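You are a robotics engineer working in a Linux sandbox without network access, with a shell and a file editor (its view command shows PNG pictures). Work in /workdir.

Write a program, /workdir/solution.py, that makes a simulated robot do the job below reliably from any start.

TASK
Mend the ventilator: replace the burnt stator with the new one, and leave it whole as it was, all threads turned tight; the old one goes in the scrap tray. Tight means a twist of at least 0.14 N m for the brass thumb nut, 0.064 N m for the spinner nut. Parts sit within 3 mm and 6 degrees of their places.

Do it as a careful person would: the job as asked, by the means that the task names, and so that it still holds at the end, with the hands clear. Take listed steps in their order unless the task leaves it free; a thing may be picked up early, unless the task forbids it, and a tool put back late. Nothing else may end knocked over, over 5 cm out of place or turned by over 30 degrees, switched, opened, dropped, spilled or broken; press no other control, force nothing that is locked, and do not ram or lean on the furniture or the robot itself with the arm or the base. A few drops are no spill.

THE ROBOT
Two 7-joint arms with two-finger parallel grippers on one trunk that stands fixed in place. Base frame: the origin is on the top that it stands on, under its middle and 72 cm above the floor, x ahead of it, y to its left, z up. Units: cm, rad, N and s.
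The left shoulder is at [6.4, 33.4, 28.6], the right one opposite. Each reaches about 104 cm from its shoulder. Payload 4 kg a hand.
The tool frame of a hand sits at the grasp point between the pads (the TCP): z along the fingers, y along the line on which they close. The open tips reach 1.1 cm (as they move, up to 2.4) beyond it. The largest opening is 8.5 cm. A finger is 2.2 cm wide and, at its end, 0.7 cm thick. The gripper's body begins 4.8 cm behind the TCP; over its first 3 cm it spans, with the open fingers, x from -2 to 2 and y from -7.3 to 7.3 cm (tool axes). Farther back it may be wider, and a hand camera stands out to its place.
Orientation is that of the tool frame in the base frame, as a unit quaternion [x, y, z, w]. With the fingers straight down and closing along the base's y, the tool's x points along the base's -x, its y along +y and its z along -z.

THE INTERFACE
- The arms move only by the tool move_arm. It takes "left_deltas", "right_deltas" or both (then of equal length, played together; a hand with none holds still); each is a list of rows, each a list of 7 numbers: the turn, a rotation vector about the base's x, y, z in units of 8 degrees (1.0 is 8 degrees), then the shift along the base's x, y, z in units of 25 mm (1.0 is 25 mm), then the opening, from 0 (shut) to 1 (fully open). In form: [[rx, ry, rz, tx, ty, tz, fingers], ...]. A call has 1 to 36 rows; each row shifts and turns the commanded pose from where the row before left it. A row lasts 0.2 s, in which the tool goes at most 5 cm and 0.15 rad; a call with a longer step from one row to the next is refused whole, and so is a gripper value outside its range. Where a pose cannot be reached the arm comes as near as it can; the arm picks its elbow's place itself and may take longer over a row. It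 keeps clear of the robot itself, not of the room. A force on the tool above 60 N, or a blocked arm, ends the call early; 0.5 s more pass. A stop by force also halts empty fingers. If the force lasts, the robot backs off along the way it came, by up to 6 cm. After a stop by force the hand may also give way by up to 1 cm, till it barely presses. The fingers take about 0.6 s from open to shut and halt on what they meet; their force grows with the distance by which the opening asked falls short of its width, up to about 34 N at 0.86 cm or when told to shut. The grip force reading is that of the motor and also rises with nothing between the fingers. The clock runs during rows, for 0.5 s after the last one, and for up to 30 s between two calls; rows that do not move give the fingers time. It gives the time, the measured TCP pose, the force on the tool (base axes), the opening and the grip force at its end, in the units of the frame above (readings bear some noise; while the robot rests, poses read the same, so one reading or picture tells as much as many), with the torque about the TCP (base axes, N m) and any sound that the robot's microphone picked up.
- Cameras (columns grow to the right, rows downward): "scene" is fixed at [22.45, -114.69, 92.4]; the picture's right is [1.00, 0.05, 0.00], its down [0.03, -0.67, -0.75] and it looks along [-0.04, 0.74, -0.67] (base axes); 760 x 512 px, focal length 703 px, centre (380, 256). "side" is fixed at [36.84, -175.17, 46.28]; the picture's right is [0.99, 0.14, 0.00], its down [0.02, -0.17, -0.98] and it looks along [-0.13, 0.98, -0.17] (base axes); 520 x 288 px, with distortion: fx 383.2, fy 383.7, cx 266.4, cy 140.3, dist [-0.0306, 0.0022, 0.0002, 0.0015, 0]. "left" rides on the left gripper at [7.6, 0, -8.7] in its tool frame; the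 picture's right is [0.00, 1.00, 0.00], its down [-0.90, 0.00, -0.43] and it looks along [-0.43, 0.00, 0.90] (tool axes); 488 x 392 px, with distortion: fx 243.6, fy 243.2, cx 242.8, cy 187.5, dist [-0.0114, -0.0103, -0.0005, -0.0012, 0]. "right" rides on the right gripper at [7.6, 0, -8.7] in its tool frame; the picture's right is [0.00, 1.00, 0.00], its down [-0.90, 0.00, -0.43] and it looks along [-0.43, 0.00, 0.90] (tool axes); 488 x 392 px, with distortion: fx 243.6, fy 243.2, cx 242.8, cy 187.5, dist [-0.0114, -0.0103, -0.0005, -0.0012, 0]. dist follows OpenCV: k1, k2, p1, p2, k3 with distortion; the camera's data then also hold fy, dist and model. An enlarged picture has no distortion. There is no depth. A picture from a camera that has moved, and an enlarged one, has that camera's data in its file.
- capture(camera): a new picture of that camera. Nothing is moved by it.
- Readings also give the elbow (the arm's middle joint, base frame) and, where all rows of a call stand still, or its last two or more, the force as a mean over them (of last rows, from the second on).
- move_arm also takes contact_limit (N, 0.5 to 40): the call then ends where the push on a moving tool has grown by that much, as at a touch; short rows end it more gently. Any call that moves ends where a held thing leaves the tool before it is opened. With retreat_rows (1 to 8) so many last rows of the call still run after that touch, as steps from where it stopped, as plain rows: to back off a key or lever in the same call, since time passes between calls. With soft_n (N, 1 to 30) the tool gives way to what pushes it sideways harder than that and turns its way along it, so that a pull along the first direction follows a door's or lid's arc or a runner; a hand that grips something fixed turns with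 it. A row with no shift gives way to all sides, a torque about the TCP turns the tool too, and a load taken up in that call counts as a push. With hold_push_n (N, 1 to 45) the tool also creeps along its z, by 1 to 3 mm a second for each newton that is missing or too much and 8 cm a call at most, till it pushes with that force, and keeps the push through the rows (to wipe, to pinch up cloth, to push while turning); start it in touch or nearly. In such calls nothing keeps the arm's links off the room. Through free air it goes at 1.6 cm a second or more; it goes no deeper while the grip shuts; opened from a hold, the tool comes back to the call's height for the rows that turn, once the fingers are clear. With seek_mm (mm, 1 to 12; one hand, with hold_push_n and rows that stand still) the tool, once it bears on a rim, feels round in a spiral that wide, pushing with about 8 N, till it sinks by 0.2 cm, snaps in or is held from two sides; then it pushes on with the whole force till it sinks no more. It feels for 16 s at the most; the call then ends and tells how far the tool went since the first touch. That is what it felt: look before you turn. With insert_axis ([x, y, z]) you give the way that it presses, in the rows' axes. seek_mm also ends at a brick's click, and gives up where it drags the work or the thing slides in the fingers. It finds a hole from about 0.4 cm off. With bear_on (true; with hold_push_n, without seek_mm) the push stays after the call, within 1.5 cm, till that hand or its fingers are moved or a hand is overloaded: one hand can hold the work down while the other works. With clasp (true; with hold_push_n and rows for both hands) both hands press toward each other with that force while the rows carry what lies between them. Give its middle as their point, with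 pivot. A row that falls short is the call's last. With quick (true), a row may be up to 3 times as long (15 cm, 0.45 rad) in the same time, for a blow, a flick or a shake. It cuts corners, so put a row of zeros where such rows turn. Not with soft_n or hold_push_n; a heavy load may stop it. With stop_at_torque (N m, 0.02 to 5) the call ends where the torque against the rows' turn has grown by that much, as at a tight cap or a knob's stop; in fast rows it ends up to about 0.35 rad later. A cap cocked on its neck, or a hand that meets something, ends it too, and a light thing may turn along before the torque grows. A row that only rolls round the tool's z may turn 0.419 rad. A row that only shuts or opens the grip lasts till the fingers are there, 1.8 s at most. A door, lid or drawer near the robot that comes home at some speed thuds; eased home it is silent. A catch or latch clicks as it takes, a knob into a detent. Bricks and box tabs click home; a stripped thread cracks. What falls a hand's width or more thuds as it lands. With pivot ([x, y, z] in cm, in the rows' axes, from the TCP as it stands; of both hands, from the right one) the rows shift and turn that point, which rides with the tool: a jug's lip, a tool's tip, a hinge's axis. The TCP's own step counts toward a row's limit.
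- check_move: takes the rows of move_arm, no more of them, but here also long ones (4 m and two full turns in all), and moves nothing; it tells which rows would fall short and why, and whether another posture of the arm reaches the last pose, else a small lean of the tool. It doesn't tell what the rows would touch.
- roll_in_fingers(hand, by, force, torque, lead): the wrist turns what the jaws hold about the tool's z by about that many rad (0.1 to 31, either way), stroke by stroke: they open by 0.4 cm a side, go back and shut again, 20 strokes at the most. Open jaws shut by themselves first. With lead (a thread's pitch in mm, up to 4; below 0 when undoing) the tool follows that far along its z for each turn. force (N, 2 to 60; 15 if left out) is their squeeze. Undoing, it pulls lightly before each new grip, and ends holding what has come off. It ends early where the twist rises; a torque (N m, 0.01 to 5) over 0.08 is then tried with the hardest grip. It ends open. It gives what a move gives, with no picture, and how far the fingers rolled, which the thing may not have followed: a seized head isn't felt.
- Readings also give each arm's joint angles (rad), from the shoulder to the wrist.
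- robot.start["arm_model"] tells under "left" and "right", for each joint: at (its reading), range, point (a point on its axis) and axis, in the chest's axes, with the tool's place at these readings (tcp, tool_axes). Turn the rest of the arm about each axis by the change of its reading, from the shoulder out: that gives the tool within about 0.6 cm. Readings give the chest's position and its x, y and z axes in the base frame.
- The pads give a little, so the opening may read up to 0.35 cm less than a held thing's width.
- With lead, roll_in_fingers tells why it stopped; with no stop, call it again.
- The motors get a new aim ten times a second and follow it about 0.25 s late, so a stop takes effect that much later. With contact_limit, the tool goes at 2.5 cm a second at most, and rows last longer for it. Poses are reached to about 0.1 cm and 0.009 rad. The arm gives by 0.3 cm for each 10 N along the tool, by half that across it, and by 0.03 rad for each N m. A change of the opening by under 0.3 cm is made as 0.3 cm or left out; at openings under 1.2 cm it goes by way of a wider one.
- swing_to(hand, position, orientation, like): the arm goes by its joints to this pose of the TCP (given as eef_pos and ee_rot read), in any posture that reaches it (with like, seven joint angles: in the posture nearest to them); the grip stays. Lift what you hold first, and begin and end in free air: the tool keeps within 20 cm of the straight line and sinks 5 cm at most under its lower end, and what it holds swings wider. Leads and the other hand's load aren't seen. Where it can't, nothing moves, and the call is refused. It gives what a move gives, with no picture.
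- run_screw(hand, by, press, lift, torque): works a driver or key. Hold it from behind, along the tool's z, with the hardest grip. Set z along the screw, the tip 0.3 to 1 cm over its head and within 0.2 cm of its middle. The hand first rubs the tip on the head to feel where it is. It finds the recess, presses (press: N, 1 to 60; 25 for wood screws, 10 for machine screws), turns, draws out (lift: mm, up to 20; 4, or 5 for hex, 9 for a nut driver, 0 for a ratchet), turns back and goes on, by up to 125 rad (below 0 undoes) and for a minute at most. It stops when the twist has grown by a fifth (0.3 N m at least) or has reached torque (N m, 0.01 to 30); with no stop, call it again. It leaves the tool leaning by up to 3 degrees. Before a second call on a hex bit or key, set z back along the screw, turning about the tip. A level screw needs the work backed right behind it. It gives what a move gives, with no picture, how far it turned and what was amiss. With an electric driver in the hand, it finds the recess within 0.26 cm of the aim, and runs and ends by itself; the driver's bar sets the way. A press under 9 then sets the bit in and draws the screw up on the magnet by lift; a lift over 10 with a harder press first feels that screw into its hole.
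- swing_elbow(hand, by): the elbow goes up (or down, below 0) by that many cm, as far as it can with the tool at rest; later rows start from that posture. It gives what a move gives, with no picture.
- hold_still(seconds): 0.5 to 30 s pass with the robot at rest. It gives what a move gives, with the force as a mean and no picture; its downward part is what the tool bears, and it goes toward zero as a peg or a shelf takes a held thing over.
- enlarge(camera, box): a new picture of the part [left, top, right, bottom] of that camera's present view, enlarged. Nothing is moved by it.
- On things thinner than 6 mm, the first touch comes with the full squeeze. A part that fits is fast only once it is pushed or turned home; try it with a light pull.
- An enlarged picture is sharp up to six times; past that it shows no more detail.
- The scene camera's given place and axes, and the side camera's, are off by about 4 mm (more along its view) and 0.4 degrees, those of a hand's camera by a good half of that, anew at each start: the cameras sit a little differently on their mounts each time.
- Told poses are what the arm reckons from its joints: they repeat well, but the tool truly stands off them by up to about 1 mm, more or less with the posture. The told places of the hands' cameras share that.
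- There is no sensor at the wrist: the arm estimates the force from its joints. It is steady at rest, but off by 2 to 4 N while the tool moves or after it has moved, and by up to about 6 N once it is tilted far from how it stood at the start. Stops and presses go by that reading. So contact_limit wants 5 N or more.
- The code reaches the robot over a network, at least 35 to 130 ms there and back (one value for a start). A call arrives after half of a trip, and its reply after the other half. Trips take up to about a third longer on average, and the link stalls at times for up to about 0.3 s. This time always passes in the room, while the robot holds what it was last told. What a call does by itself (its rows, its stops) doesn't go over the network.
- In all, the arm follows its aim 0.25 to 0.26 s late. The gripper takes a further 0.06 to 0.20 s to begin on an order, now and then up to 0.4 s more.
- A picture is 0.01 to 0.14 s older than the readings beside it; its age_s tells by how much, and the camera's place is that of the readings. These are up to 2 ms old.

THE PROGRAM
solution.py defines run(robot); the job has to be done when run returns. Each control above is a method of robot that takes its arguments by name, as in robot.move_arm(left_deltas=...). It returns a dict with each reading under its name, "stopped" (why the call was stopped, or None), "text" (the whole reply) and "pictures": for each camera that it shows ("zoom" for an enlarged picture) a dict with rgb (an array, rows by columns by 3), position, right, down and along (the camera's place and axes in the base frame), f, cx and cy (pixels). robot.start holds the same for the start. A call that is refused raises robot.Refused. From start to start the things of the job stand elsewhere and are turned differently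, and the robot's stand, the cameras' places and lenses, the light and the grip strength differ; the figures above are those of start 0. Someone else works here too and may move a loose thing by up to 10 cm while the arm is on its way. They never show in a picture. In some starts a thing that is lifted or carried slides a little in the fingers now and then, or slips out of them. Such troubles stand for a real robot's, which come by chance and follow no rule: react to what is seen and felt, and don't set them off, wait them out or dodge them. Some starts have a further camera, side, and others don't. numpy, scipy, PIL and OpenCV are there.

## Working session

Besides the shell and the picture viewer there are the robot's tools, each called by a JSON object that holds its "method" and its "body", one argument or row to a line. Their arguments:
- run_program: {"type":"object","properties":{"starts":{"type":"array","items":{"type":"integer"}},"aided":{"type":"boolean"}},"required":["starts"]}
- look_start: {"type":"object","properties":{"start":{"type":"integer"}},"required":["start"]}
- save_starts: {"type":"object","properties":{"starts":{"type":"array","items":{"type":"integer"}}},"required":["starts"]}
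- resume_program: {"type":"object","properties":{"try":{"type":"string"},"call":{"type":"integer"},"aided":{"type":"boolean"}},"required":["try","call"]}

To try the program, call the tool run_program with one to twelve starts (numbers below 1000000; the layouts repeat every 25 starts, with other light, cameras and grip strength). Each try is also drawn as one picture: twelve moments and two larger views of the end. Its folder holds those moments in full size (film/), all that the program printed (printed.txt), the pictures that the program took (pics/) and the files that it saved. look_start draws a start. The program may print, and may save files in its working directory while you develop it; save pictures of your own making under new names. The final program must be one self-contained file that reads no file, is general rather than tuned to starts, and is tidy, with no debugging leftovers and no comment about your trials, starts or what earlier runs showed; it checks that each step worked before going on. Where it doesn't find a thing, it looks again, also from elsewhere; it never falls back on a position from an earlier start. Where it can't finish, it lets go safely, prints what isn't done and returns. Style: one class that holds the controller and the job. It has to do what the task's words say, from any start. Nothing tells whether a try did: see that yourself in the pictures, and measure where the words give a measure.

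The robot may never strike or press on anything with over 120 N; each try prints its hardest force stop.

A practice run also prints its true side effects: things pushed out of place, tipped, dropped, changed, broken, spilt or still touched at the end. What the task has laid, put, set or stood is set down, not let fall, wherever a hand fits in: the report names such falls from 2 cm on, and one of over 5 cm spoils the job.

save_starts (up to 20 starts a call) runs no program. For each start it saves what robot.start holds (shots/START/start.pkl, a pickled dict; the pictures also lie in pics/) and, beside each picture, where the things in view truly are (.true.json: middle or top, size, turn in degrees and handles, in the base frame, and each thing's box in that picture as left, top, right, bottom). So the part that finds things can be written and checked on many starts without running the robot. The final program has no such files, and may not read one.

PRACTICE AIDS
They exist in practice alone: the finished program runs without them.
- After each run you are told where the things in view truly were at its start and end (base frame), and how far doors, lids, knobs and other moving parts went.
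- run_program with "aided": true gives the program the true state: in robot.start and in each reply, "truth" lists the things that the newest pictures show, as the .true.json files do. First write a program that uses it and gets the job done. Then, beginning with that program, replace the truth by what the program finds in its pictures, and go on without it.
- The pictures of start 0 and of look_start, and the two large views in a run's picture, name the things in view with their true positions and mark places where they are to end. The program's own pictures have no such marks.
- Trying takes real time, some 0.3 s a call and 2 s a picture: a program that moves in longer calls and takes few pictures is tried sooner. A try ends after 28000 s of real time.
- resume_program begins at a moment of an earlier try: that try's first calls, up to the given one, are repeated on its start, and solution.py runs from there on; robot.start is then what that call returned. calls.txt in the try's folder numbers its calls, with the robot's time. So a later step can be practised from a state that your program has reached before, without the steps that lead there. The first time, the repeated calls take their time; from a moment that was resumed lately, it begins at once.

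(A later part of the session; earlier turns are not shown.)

```bash
cd /workdir && ls && wc -l src/* dev/* && cat src/10_head.py src/20_arm.py
```

```text
dev
pics
runs
shots
solution.py
src
start0
   44 src/10_head.py
  143 src/20_arm.py
  127 src/30_move.py
   30 src/40_see.py
   75 dev/base.py
   28 dev/kin.py
   16 dev/mont.py
   24 dev/ortho.py
   27 dev/sph.py
  514 total
"""Mend the ventilator: swap its burnt stator for the new one and build it up again.

Lengths are in cm and angles in degrees, unless a name or a comment says otherwise.
"""
from types import SimpleNamespace

import cv2
import numpy as np
from scipy import ndimage
from scipy.optimize import least_squares
from scipy.spatial.transform import Rotation


class Mender:
    """The controller and the job."""

    HANDS = ("left", "right")
    UP = np.array([0.0, 0.0, 1.0])
    FULL_GAP = 8.5
    CAMERA_AT = np.array([7.6, 0.0, -8.6])
    # The mast between the arms, as spheres: x, y, z, radius.
    MAST = np.array([(0, 0, 2.5, 5.2)]
                    + [(x, y, 9.8, 1.9) for x in (-8, -5, -2, 1, 4, 6.5) for y in (-1.7, 1.7)]
                    + [(-0.27 * (z - 10), 0, z, 2.3) for z in range(12, 80, 3)])

    def __init__(self, robot):
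        self.robot = robot
        self.now = robot.start
        chest = np.array(self.now["chest position"], float)
        self.arm = {}
        for hand in self.HANDS:
            model = robot.start["arm_model"][hand]
            axes = np.array(model["axis"], float)
            self.arm[hand] = SimpleNamespace(
                at=np.array(model["at"]), range=np.array(model["range"]),
                points=np.array(model["point"]) + chest,
                axes=axes / np.linalg.norm(axes, axis=1, keepdims=True),
                tcp=np.array(model["tcp"]) + chest,
                tool=Rotation.from_matrix(np.array(model["tool_axes"]).T).as_matrix(),
                aim=self.pose(hand), gap=self.now[hand + "_finger_gap"],
                mount=np.zeros(6), held=None)
        self.columns = np.zeros((0, 4))
        self.things = {}

    # ------------------------------------------------------------------ geometry

    @staticmethod
    def spin(angle):
        """Rotation about the vertical."""
        return Rotation.from_euler("z", angle, degrees=True).as_matrix()

    @staticmethod
    def heading(angle):
        return np.array([np.cos(np.radians(angle)), np.sin(np.radians(angle)), 0.0])

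    @staticmethod
    def bearing(vector):
        return float(np.degrees(np.arctan2(vector[1], vector[0])))

    @staticmethod
    def wrap(angle, period=360.0):
        return (angle + period / 2) % period - period / 2

    @classmethod
    def tool(cls, yaw, lean=0.0):
        """Fingers down, camera toward yaw; the hand leans toward (+) or away from (-) the camera."""
        tip = Rotation.from_euler("y", lean, degrees=True).as_matrix()
        return cls.spin(yaw) @ tip @ np.diag([1.0, -1.0, -1.0])

    @staticmethod
    def tip(gap):
        """How far the finger tips reach beyond the TCP at this opening."""
        return float(np.sqrt(5.715 ** 2 - (gap / 2 - 0.49) ** 2) - 3.25)

    # ------------------------------------------------------------------ arm model

    def pose(self, hand):
        return (np.array(self.now[hand + "_eef_pos"], float),
                Rotation.from_quat(self.now[hand + "_ee_rot"]).as_matrix())

    def joints(self, hand):
        return np.array(self.now[hand + "_joint angles"], float)

    def other(self, hand):
        return self.HANDS[1 - self.HANDS.index(hand)]

    def chain(self, hand, q):
        """Tool poses, joint points and joint axes for a batch of postures."""
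        arm = self.arm[hand]
        turn, shift = np.tile(np.eye(3), (len(q), 1, 1)), np.zeros((len(q), 3))
        points, axes = [], []
        for point, axis, angle in zip(arm.points, arm.axes, (q - arm.at).T):
            points.append(turn @ point + shift)
            axes.append(turn @ axis)
            step = Rotation.from_rotvec(axes[-1] * angle[:, None]).as_matrix()
            turn = step @ turn
            shift = np.einsum("nij,nj->ni", step, shift - points[-1]) + points[-1]
        return turn @ arm.tcp + shift, turn @ arm.tool, np.stack(points, 1), np.stack(axes, 1)

    def solve(self, hand, places, turns, seeds, rounds=40):
        """Postures for a batch of tool poses, and which of the poses they reach."""
        low, high = self.arm[hand].range.T + np.array([[0.03], [-0.03]])
        q = np.array(seeds, float)
        for _ in range(rounds):
            place, turn, points, axes = self.chain(hand, q)
            twist = Rotation.from_matrix(turns @ turn.transpose(0, 2, 1)).as_rotvec()
            error = np.hstack([places - place, 30 * twist])
            reached = np.linalg.norm(error, axis=1) < 0.1
            if reached.all():
                break
            jacobian = np.concatenate([np.cross(axes, place[:, None] - points), 30 * axes], 2)
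            square = jacobian.transpose(0, 2, 1) @ jacobian + 4 * np.eye(6)
            step = (jacobian @ np.linalg.solve(square, error[..., None]))[..., 0]
            step *= 0.4 / np.maximum(0.4, np.abs(step).max(1, keepdims=True))
            q = np.clip(q + step, low, high)
        return q, reached

    def postures(self, hand, places, turns):
        """Elbow-up postures for a batch of tool poses, found from a straight, unturned arm."""
        arm = self.arm[hand]
        wrists = places - 31 * turns[:, :, 2] - arm.points[0]
        seeds = np.tile([0.0, 0.45, 0.0, 1.7, 0.0, 1.0, 0.0], (len(places), 1))
        seeds[:, 0] = np.arctan2(wrists[:, 1], wrists[:, 0]) * np.sign(arm.axes[0, 2])
        _, turn, _, axes = self.chain(hand, seeds)
        swivel = Rotation.from_matrix(turns @ turn.transpose(0, 2, 1)).as_quat(canonical=True)
        seeds[:, 6] = np.clip(2 * np.arctan2((swivel[:, :3] * axes[:, 6]).sum(1), swivel[:, 3]), -3, 3)
        return self.solve(hand, places, turns, seeds)

    def body(self, hand, q, gap):
        """Spheres round the hand and round the links, for a batch of postures."""
        half, tip = gap / 2, self.tip(gap)
        side = [(0, half + 0.5, tip - 1.2, 1.2), (0, half + 0.7, tip - 2.9, 1.3),
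                (0, half + 1.5, tip - 4.9, 1.9), (0, 3.7 + 0.42 * half, tip - 7.4, 1.7),
                (0, 5.0 + 0.22 * half, -9.0, 1.7), (6.0, 2.6, -15.6, 2.6)]
        balls = np.array(side + [(x, -y, z, r) for x, y, z, r in side]
                         + [(0, 0, -7.4, 2.8), (0, 0, -11, 4.0), (8.3, 0, -10.1, 2.1), (-4.3, 0, -11, 1.9),
                            (0, 0, -15, 4.2), (0, 0, -19, 4.4), (0, 0, -23, 4.4), (0, 0, -27, 4.8)])
        place, turn, points, _ = self.chain(hand, q)
        centres = place[:, None] + balls[:, :3] @ turn.transpose(0, 2, 1)
        along = np.linspace(0, 1, 7)[None, :, None]
        links = np.concatenate([points[:, a, None] * (1 - along) + points[:, b, None] * along
                                for a, b in ((1, 3), (3, 5))], 1)
        return (centres, balls[:, 3]), (links, np.repeat([6.3, 5.3], 7))

    def spheres(self, hand):
        """The arm as it stands now, as spheres: x, y, z, radius."""
        parts = self.body(hand, self.joints(hand)[None], self.now[hand + "_finger_gap"])
        return np.vstack([np.c_[centres[0], radii] for centres, radii in parts])

    @staticmethod
    def apart(centres, radii, balls):
        distance = np.linalg.norm(centres[:, :, None] - balls[:, :3], axis=3)
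        return (distance - radii[:, None] - balls[:, 3]).min((1, 2))

    @staticmethod
    def above(centres, radii, columns):
        """Least distance from spheres to upright columns (x, y, radius, top)."""
        out = np.linalg.norm(centres[:, :, None, :2] - columns[:, :2], axis=3) - columns[:, 2]
        over = centres[:, :, None, 2] - columns[:, 3]
        distance = np.hypot(np.maximum(out, 0), np.maximum(over, 0)) + np.minimum(np.maximum(out, over), 0)
        return (distance - radii[:, None]).min((1, 2))

    def obstacles(self, skip=()):
        """Columns for the arms' feet, for known things and for whatever else stands on the bench."""
        feet = [(*arm.points[0, :2], 5.0, 30.0) for arm in self.arm.values()]
        known = [column for name, thing in self.things.items() if name not in skip
                 for column in self.outline(name, thing)]
        return np.vstack([feet + known, self.columns])

    def clearance(self, hand, q, gap, skip=(), rival=None):
        """Free room round the arm for a batch of postures; the robot's own parts count as larger."""
        (centres, radii), (links, thick) = self.body(hand, q, gap)
        rival = self.spheres(self.other(hand)) if rival is None else rival
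        robot = np.vstack([self.MAST, rival])
        columns = self.obstacles(skip)
        room = []
        for batch in np.array_split(np.arange(len(q)), 1 + len(q) // 40):
            own = np.linalg.norm(centres[batch, :, None] - links[batch, None, :3], axis=3) - radii[:, None] - 6.3
            room.append(np.min([
                self.above(centres[batch], radii, columns),
                self.apart(centres[batch], radii, robot) - 1.0,
                self.apart(links[batch], thick, robot) - 1.0,
                own.min((1, 2)) - 0.5,
                (centres[batch, 2:, 2] - radii[2:]).min(1) + 1.0,
                links[batch, :, 0].min(1) + 14.0], axis=0))
        return np.concatenate(room)
```

```bash
cd /workdir && cat src/30_move.py src/40_see.py && cat solution.py | tail -80
```

```text
    # ------------------------------------------------------------------ motion

    @staticmethod
    def between(start, end, stride=4.0, sweep=8.0):
        """Evenly spaced poses on the straight way from one pose to another, without the first."""
        shift = end[0] - start[0]
        twist = Rotation.from_matrix(end[1] @ start[1].T).as_rotvec()
        count = int(max(1, np.ceil(np.linalg.norm(shift) / stride),
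                        np.ceil(np.degrees(np.linalg.norm(twist)) / sweep)))
        return [(start[0] + shift * part, Rotation.from_rotvec(twist * part).as_matrix() @ start[1])
                for part in np.arange(1, count + 1) / count]

    def play(self, hand, steps, **options):
        """Run (place, turn, gap) steps as rows. Returns whether all of them were done."""
        arm = self.arm[hand]
        for first in range(0, len(steps), 36):
            rows, chunk = [], steps[first:first + 36]
            place, turn = start = arm.aim
            for new_place, new_turn, gap in chunk:
                twist = Rotation.from_matrix(new_turn @ turn.T).as_rotvec(degrees=True)
                rows.append([*map(float, twist / 8), *map(float, (new_place - place) / 2.5),
                             float(np.clip(gap / self.FULL_GAP, 0, 1))])
                place, turn = new_place, new_turn
            self.now = self.robot.move_arm(**{hand + "_deltas": rows}, **options)
            arm.aim, arm.gap = (place, turn), chunk[-1][2]
            if self.now["stopped"] or "out of reach" in self.now["text"]:
                arm.aim = self.stopped_at(hand, start[0], place)
                return False
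        return True

    def stopped_at(self, hand, start, end):
        """The commanded pose after a call that ended early: on its line, as far as the tool got."""
        place, turn = self.pose(hand)
        way = (end - start) / max(np.linalg.norm(end - start), 1e-9)
        on_line = start + way * ((place - start) @ way)
        aimed = self.arm[hand].aim[1]
        if np.linalg.norm(on_line - place) > 0.3 or Rotation.from_matrix(aimed @ turn.T).magnitude() > 0.03:
            return place, turn
        return on_line, aimed

    def glide(self, hand, *poses, gap=None, stride=4.0, **options):
        """Straight moves through these poses."""
        arm = self.arm[hand]
        gap = arm.gap if gap is None else gap
        steps, start = [], arm.aim
        for end in poses:
            steps += [(*pose, gap) for pose in self.between(start, end, stride)]
            start = end
        return self.play(hand, steps, **options)

    def shift(self, hand, by, **options):
        place, turn = self.arm[hand].aim
        return self.glide(hand, (place + by, turn), **options)

    def grip(self, hand, gap):
        """Drive the fingers to an opening and return the opening that they reach."""
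        self.play(hand, [(*self.arm[hand].aim, gap)])
        return self.now[hand + "_finger_gap"]

    def trace(self, hand, poses, q=None):
        """The postures along straight moves through these poses, or None if they leave the reach."""
        q = self.joints(hand) if q is None else q
        place, turn = self.chain(hand, q[None])[:2]
        start, path = (place[0], turn[0]), []
        for end in poses:
            for place, turn in self.between(start, end, 3.0, 12.0):
                solved, reached = self.solve(hand, place[None], turn[None], q[None], 12)
                if not reached[0]:
                    return None
                q = solved[0]
                path.append(q)
            start = end

    def routes(self, hand, goal, height):
        """Ways up, across and down to a pose: the direct ones first, then detours."""
        place, turn = self.arm[hand].aim
        twist = Rotation.from_matrix(goal[1] @ turn.T).as_rotvec()
        angle = np.linalg.norm(twist)
        twists = [twist] + ([twist * (1 - 2 * np.pi / angle)] if angle > 1.2 else [])
        for out, rise in ((0, 0), (7, 0), (0, 8), (14, 4), (24, 10)):
            level = max(height, place[2], goal[0][2]) + rise
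            first, last = np.r_[place[:2], level], np.r_[goal[0][:2], level]
            for twist in twists:
                middle = ((first + last) / 2 + [out, 0, 0], Rotation.from_rotvec(twist / 2).as_matrix() @ turn)
                route = [(first, turn), middle, (last, goal[1]), goal]
                yield [pose for pose, before in zip(route, [(place, turn)] + route)
                       if np.linalg.norm(pose[0] - before[0]) + np.abs(pose[1] - before[1]).max() > 1e-6] or [goal]

    def travel(self, hand, place, turn, gap=None, height=0.0, skip=()):
        """Go through free air to a pose, crossing at the given height or above."""
        arm, goal = self.arm[hand], (np.array(place, float), turn)
        gap = arm.gap if gap is None else gap
        for _ in range(3):
            least = min(0.5, self.clearance(hand, self.joints(hand)[None], gap, skip)[0] - 0.2)
            for route in self.routes(hand, goal, height):
                path = self.trace(hand, route)
                if path is not None and self.clearance(hand, path, gap, skip).min() > least:
                    if self.glide(hand, *route, gap=gap):
                        return
                    break
            else:
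                break
        self.swing(hand, goal, gap, skip)

    def swing(self, hand, goal, gap, skip):
        """Change to a fresh posture in front of the bench, then go on to the goal."""
        (end,), (reached,) = self.postures(hand, goal[0][None], goal[1][None])
        if not reached:
            raise RuntimeError("a pose is out of reach")
        arm = self.arm[hand]
        self.shift(hand, self.UP * max(0.0, 28 - arm.aim[0][2]), gap=gap)
        for out in (0, 8, 16, 24):
            over = (np.array([goal[0][0] + out, goal[0][1], max(goal[0][2], 28.0)]), goal[1])
            path = self.trace(hand, [(np.r_[goal[0][:2], over[0][2]], goal[1]), over], end)
            if path is None or self.clearance(hand, np.linspace(self.joints(hand), path[-1], 25), gap, skip).min() < 0.5:
                continue
            try:
                self.now = self.robot.swing_to(hand=hand, position=over[0].tolist(), like=path[-1].tolist(),
                                               orientation=Rotation.from_matrix(over[1]).as_quat().tolist())
            except self.robot.Refused:
                continue
            arm.aim = self.pose(hand) if self.now["stopped"] else over
            if self.glide(hand, (np.r_[goal[0][:2], over[0][2]], goal[1]), goal, gap=gap):
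                return
        raise RuntimeError("no clear way for the %s arm" % hand)

    # ------------------------------------------------------------------ pictures

    def view(self, picture, hand=None):
        """A picture with its camera, corrected for how a hand's camera sits on its mount."""
        axes = np.stack([picture["right"], picture["down"], picture["along"]], 1)
        axes = Rotation.from_matrix(axes).as_matrix()
        mount = self.arm[hand].mount if hand else np.zeros(6)
        return SimpleNamespace(
            rgb=picture["rgb"], eye=picture["position"] + axes @ mount[:3],
            axes=axes @ Rotation.from_rotvec(mount[3:]).as_matrix(),
            f=np.array([picture["f"], picture.get("fy", picture["f"])]),
            centre=np.array([picture["cx"], picture["cy"]]) - 0.5, dist=picture.get("dist"))

    @staticmethod
    def project(view, points):
        local = (np.asarray(points, float) - view.eye) @ view.axes
        flat = local[..., :2] / np.maximum(local[..., 2:], 1e-3)
        if view.dist is not None:
            k1, k2, p1, p2, k3 = view.dist
            x, y = np.moveaxis(np.clip(flat, -1.5, 1.5), -1, 0)
            r2 = x * x + y * y
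            scale = 1 + r2 * (k1 + r2 * (k2 + r2 * k3))
            flat = np.stack([x * scale + 2 * p1 * x * y + p2 * (r2 + 2 * x * x),
                             y * scale + 2 * p2 * x * y + p1 * (r2 + 2 * y * y)], -1)
        return view.centre + view.f * flat

    def snap(self, camera):
        picture = self.robot.capture(camera=camera)["pictures"][camera]
        return self.view(picture, camera if camera in self.HANDS else None)

                        return
                    break
            else:
                break
        self.swing(hand, goal, gap, skip)

    def swing(self, hand, goal, gap, skip):
        """Change to a fresh posture in front of the bench, then go on to the goal."""
        (end,), (reached,) = self.postures(hand, goal[0][None], goal[1][None])
        if not reached:
            raise RuntimeError("a pose is out of reach")
        arm = self.arm[hand]
        self.shift(hand, self.UP * max(0.0, 28 - arm.aim[0][2]), gap=gap)
        for out in (0, 8, 16, 24):
            over = (np.array([goal[0][0] + out, goal[0][1], max(goal[0][2], 28.0)]), goal[1])
            path = self.trace(hand, [(np.r_[goal[0][:2], over[0][2]], goal[1]), over], end)
            if path is None or self.clearance(hand, np.linspace(self.joints(hand), path[-1], 25), gap, skip).min() < 0.5:
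                continue
            try:
                self.now = self.robot.swing_to(hand=hand, position=over[0].tolist(), like=path[-1].tolist(),
                                               orientation=Rotation.from_matrix(over[1]).as_quat().tolist())
            except self.robot.Refused:
                continue
            arm.aim = self.pose(hand) if self.now["stopped"] else over
            if self.glide(hand, (np.r_[goal[0][:2], over[0][2]], goal[1]), goal, gap=gap):
                return
        raise RuntimeError("no clear way for the %s arm" % hand)

    # ------------------------------------------------------------------ pictures

    def view(self, picture, hand=None):
        """A picture with its camera, corrected for how a hand's camera sits on its mount."""
        axes = np.stack([picture["right"], picture["down"], picture["along"]], 1)
        axes = Rotation.from_matrix(axes).as_matrix()
        mount = self.arm[hand].mount if hand else np.zeros(6)
        return SimpleNamespace(
            rgb=picture["rgb"], eye=picture["position"] + axes @ mount[:3],
            axes=axes @ Rotation.from_rotvec(mount[3:]).as_matrix(),
            f=np.array([picture["f"], picture.get("fy", picture["f"])]),
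            centre=np.array([picture["cx"], picture["cy"]]) - 0.5, dist=picture.get("dist"))

    @staticmethod
    def project(view, points):
        local = (np.asarray(points, float) - view.eye) @ view.axes
        flat = local[..., :2] / np.maximum(local[..., 2:], 1e-3)
        if view.dist is not None:
            k1, k2, p1, p2, k3 = view.dist
            x, y = np.moveaxis(np.clip(flat, -1.5, 1.5), -1, 0)
            r2 = x * x + y * y
            scale = 1 + r2 * (k1 + r2 * (k2 + r2 * k3))
            flat = np.stack([x * scale + 2 * p1 * x * y + p2 * (r2 + 2 * x * x),
                             y * scale + 2 * p2 * x * y + p1 * (r2 + 2 * y * y)], -1)
        return view.centre + view.f * flat

    def snap(self, camera):
        picture = self.robot.capture(camera=camera)["pictures"][camera]
        return self.view(picture, camera if camera in self.HANDS else None)

    def outline(self,name,thing): return [(*thing[:2],10,16.5)]
import time
def run(robot):
    m=Mender(robot); t0=time.time(); print('start',time.strftime('%X'))
    F=np.array([t for t in robot.start['truth'] if 'burnt' in t['name']][0]['centre']); F[2]=0
    m.things['fan']=F
    w='left' if F[1]<0 else 'right'; n=m.other(w); s=1 if w=='left' else -1
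    def log(h): print(h,m.now['time'],round(time.time()-t0),m.now[h+'_eef_pos'],m.now[h+'_joint angles'],m.now[h+'_elbow'],m.now['stopped'],[l for l in m.now['text'].split('\n') if 'reach' in l])
    def look(h,eye,yaw,lean=0):
        R=m.tool(yaw,lean); m.travel(h,np.array(eye)-R@m.CAMERA_AT,R,height=26); log(h); m.snap(h)
    print(robot.check_move(**{w+'_deltas':[[0,0,0,-3,0,0,1]]})['text'])
    print(robot.check_move(**{n+'_deltas':[[0,0,0,-14,0,-8,1]]}))
    for yaw,eye in ((-60*s,[20,-50*s,46]),(-90*s,[6,-58*s,46])):
        try: look(n,eye,yaw)
        except RuntimeError as e: print(e)
    m.travel(n,[41,-47*s,33],m.tool(-90*s),height=26); log(n)
    look(w,[30,F[1]+30*s,46],0)
    for yaw,z in ((30*s,38),(-50*s,33),(-130*s,38),(-200*s,33)):
        try: look(w,F+9*m.heading(yaw)+[0,0,z],yaw)
        except RuntimeError as e: print(e)
    look(w,F+[0,0,36],-60*s,-25)
    print('end',time.strftime('%X'))
```

```bash
cd /workdir && cat dev/base.py dev/ortho.py dev/mont.py && ls runs && ls runs/015_start0/pics runs/015_start3/pics runs/014*/ && cat shots/0/*scene*.true.json | head -120; ls shots/0 shots/0/*
```

```text
import numpy as np, time, pickle
from scipy.spatial.transform import Rotation as Rot
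from PIL import Image
DOWN = np.diag([-1.0, 1.0, -1.0])
def Rz(a): return Rot.from_euler('z', a).as_matrix()
class B:
    def __init__(s, robot):
        s.r = robot; s.last = robot.start; s.open = {h:max(0,min(1,(robot.start[h+'_finger_gap']-(1.0 if robot.start[h+'_grip_force']>5 else 0))/8.5)) for h in ('left','right')}; s.n=0
    def pos(s,h): return np.array(s.last[h+'_eef_pos'],float)
    def rot(s,h): return Rot.from_quat(s.last[h+'_ee_rot']).as_matrix()
    def rows(s,h,p,R,g=None,step=4.0,astep=0.14):
        d=np.array(p,float)-s.pos(h); w=Rot.from_matrix(R@s.rot(h).T).as_rotvec()
        n=int(max(1,np.ceil(np.linalg.norm(d)/step),np.ceil(np.linalg.norm(w)/astep)))
        if g is not None: s.open[h]=g
        return [list(np.degrees(w)/8/n)+list(d/2.5/n)+[s.open[h]] for _ in range(n)]
    def go(s,h,p,R,g=None,step=4.0,astep=0.14,**k):
        rows=s.rows(h,p,R,g,step,astep)
        for i in range(0,len(rows),36):
            t=time.time()
            s.last=s.r.move_arm(**{h+'_deltas':rows[i:i+36]},**k)
            brief(s.last,h)
        return s.last
    def look(s,h,eye,target,roll=0.0):
        a=np.array(target,float)-eye; a/=np.linalg.norm(a)
        return a
    def save(s,name,pic):
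        pickle.dump(pic,open(name+'.pkl','wb')); Image.fromarray(pic['rgb']).save(name+'.png')
    def cap(s,cam,name):
        r=s.r.capture(camera=cam); s.save(name,r['pictures'][cam]); return r['pictures'][cam]
    def zoom(s,cam,box,name):
        r=s.r.enlarge(camera=cam,box=[int(b) for b in box]); s.save(name,r['pictures']['zoom']); return r['pictures']['zoom']
def proj(pic,P):
    d=np.asarray(P,float)-pic['position']
    z=d@pic['along']
    return np.stack([pic['cx']+pic['f']*(d@pic['right'])/z,pic['cy']+pic['f']*(d@pic['down'])/z],-1)
CAMP=np.array([7.6,0,-8.7]); CAMR=np.array([[0,1,0],[-0.9025,0,-0.4308],[-0.4308,0,0.9025]]).T
def campose(eye,target,down_hint):
    a=np.array(target,float)-np.array(eye,float); a/=np.linalg.norm(a)
    d=np.array(down_hint,float); d-=a*(a@d); d/=np.linalg.norm(d)
    C=np.stack([np.cross(d,a),d,a],1)
    R=Rot.from_matrix(C@CAMR.T).as_matrix()
    return np.array(eye,float)-R@CAMP,R
def brief(r,h):
    extra=[l for l in r['text'].split('\n') if not any(l.startswith(k) for k in ('left_','right_','chest','time','left joints','right joints'))]
    R=Rot.from_quat(r[h+'_ee_rot']).as_matrix()
    print('  t',r['time'],r[h+'_eef_pos'],'yaw',round(np.degrees(np.arctan2(R[1,0],R[0,0])),1),'F',r[h+'_force'],'T',r[h+'_wrist_torque'],'gap',r[h+'_finger_gap'],r[h+'_grip_force'],r['stopped'],extra)
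def truth(r,*names):
    for t in r.get('truth',[]):
        if any(n in t['name'] for n in names): print('    TRUTH',t['name'],t.get('centre'),t['yaw'],t.get('tilt'),t.get('foot_top_z'))
def tool(yaw,tilt=0,az=0):
    "yaw: heading of tool x (camera side), degrees; tilt: hand leans out toward azimuth az"
    R=Rz(np.radians(yaw)+np.pi)@DOWN
    a=np.radians(az)
    return Rot.from_rotvec(np.radians(tilt)*np.array([-np.sin(a),np.cos(a),0])).as_matrix()@R
def swing(b,h,p,R,like=None):
    k={} if like is None else {'like':[float(x) for x in like]}
    b.last=b.r.swing_to(hand=h,position=[float(x) for x in p],orientation=Rot.from_matrix(R).as_quat().tolist(),**k); brief(b.last,h); print('   q',b.last[h+'_joint angles'])
def roll(b,h,by,**k):
    b.last=b.r.roll_in_fingers(hand=h,by=by,**k); brief(b.last,h)
def see(b,P,name,half=8,cam='scene'):
    if cam in('scene','side'):
        if not hasattr(b,cam): setattr(b,cam,b.r.start.get('pictures',{}).get(cam) or b.r.capture(camera=cam)['pictures'][cam])
        pic=getattr(b,cam)
    else: pic=b.r.capture(camera=cam)['pictures'][cam]
    u=proj(pic,P); w=half*pic['f']/((np.array(P)-pic['position'])@pic['along']); H,W=pic['rgb'].shape[:2]; hh=w*H/W
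    r=b.r.enlarge(camera=cam,box=[int(max(0,u[0]-w)),int(max(0,u[1]-hh)),int(min(W,u[0]+w)),int(min(H,u[1]+hh))]); b.save(name,r['pictures']['zoom']); return r
def put(b,h,xy,R,zhi,zlo,g):
    b.go(h,[*xy,b.pos(h)[2]],R); b.go(h,[*xy,zhi],R); b.go(h,[*xy,zlo],R,step=0.3,contact_limit=6)
    b.go(h,b.pos(h),b.rot(h),g=g); b.go(h,[*b.pos(h)[:2],19],b.rot(h))
def strokes(b,h,n,sign,op,cl,dz):
    rows=[]
    for k in range(n):
        rows+=[[0,0,0,0,0,0,cl]]+[[0,0,sign*2.99,0,0,0,cl]]*4+[[0,0,0,0,0,0,op]]+[[0,0,-sign*2.99,0,0,0,op]]*4
    rows+=[[0,0,0,0,0,dz/2.5,op]]
    t=time.time(); b.last=b.r.move_arm(**{h+'_deltas':rows}); brief(b.last,h); print('real',round(time.time()-t,1)); b.open[h]=op
import pickle,numpy as np,cv2,sys
def proj(pic,P):
    d=np.asarray(P,float)-pic['position']; z=d@pic['along']
    x=(d@pic['right'])/z; y=(d@pic['down'])/z
    if pic.get('dist') is not None:
        k1,k2,p1,p2,k3=pic['dist']; r2=np.minimum(x*x+y*y,2.5); k=1+k1*r2+k2*r2*r2
        x,y=x*k+2*p1*x*y+p2*(r2+2*x*x),y*k+p1*(r2+2*y*y)+2*p2*x*y
    return np.stack([pic['cx']+pic['f']*x,pic['cy']+pic.get('fy',pic['f'])*y],-1)
def ortho(pic,c,z,half,n=800,step=1):
    g=np.linspace(-half,half,n); X,Y=np.meshgrid(c[0]+g,c[1]-g)
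    u=proj(pic,np.stack([X,Y,np.full_like(X,z)],-1)).astype(np.float32)-0.5
    im=cv2.remap(pic['rgb'],u[...,0],u[...,1],cv2.INTER_CUBIC)
    im=np.ascontiguousarray(im)
    for k in np.arange(-(half//step)*step,half+1e-6,step):
        q=int(round((k+half)/(2*half)*(n-1)))
        o=im.copy(); cv2.line(o,(q,0),(q,n),(255,0,255),1); cv2.line(o,(0,q),(n,q),(255,0,255),1); im=cv2.addWeighted(im,0.65,o,0.35,0)
        cv2.putText(im,'%g'%round(c[0]+k,2),(q+2,12),0,0.35,(255,255,255)); cv2.putText(im,'%g'%round(c[1]-k,2),(2,q-2),0,0.35,(255,255,255))
    return im
def L(f): return pickle.load(open('/workdir/runs/'+f+'.pkl','rb'))
def show(ims,cols=3,out='/workdir/pics/m.png'):
    H=max(i.shape[0] for i in ims);W=max(i.shape[1] for i in ims)
    M=np.zeros((H*((len(ims)+cols-1)//cols),W*min(cols,len(ims)),3),np.uint8)
    for k,i in enumerate(ims): M[H*(k//cols):H*(k//cols)+i.shape[0],W*(k%cols):W*(k%cols)+i.shape[1]]=i
    cv2.imwrite(out,M[...,::-1])
import sys
from PIL import Image, ImageDraw
import glob,os
def mont(files,cols=3,out='/workdir/pics/m.png',w=None):
    ims=[Image.open(f).convert('RGB') for f in files]
    if w: ims=[i.resize((w,int(i.height*w/i.width)),Image.LANCZOS) for i in ims]
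    W=max(i.width for i in ims);H=max(i.height for i in ims)
    M=Image.new('RGB',(W*min(cols,len(ims)),H*((len(ims)+cols-1)//cols)))
    for k,i in enumerate(ims):
        ImageDraw.Draw(i).text((3,3),os.path.basename(files[k])[:-4],fill=(255,0,255))
        M.paste(i,(W*(k%cols),H*(k//cols)))
    M.save(out)
if __name__=='__main__':
    a=sys.argv[1:]
    cols=int(a[0]); w=int(a[1]) or None
    mont(a[2:],cols,w=w)
002_start1
004_start8
005_start8
006_start8
007_start8
008_start8
009_start8
010_start8
011_start8
012_start8
013_start8
014_start8
015_start0
015_start17
015_start2
015_start3
015_start4
015_start9
runs/014_start8/:
calls.txt
film
film.png
pics
printed.txt
solution.py
w0.pkl
w0.png
w1.pkl
w1.png
w2.pkl
w2.png
w3.pkl
w3.png
w4.pkl
w4.png
w5.pkl
w5.png
w6.pkl
w6.png
w7.pkl
w7.png
w8.pkl
w8.png
w9.pkl
w9.png
wa.pkl
wa.png
wb.pkl
wb.png
wc.pkl
wc.png
wd.pkl
wd.png
we.pkl
we.png

runs/015_start0/pics:
000_left.json
000_left.png
000_right.json
000_right.png
000_scene.json
000_scene.png
000_side.json
000_side.png
005_right.json
005_right.png
007_right.json
007_right.png
011_left.json
011_left.png
013_left.json
013_left.png
016_left.json
016_left.png
021_left.json
021_left.png
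023_left.json
023_left.png
026_left.json
026_left.png

runs/015_start3/pics:
000_left.json
000_left.png
000_right.json
000_right.png
000_scene.json
000_scene.png
000_side.json
000_side.png
007_left.json
007_left.png
009_left.json
009_left.png
014_right.json
014_right.png
016_right.json
016_right.png
019_right.json
019_right.png
024_right.json
024_right.png
026_right.json
026_right.png
029_right.json
029_right.png
shots/0/start.pkl

shots/0:
pics
start.pkl

shots/0/pics:
000_left.json
000_left.png
000_left.true.json
000_right.json
000_right.png
000_right.true.json
000_scene.json
000_scene.png
000_scene.true.json
000_side.json
000_side.png
000_side.true.jsoncat: 'shots/0/*scene*.true.json': No such file or directory
```

```bash
cd /workdir && python3 dev/mont.py 4 1950 runs/015_start0/pics/*.png; python3 -c "
from PIL import Image
print(Image.open('pics/m.png').size)"
```

```text
(7800, 4698)
```

```bash
cd /workdir && python3 dev/mont.py 4 488 runs/015_start0/pics/000_scene.png runs/015_start0/pics/00[1-9]*.png runs/015_start0/pics/0[1-9]*.png runs/015_start0/pics/000_left.png runs/015_start0/pics/000_right.png; cat runs/015_start0/pics/013_left.json; python3 -c "
import json
for t in json.load(open('shots/0/pics/000_scene.true.json')): print(t)
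" | cut -c1-330
```

```text
{"position": [26.88, -20.47, 37.95], "right": [0.4965, -0.868, -0.0033], "down": [-0.7817, -0.4487, 0.433], "along": [-0.3774, -0.2125, -0.9014], "f": 243.6, "cx": 242.8, "cy": 187.5, "fy": 243.2, "dist": [-0.0114, -0.0103, -0.0005, -0.0012, 0], "model": "radial", "age_s": 0.021}time_s
things
```

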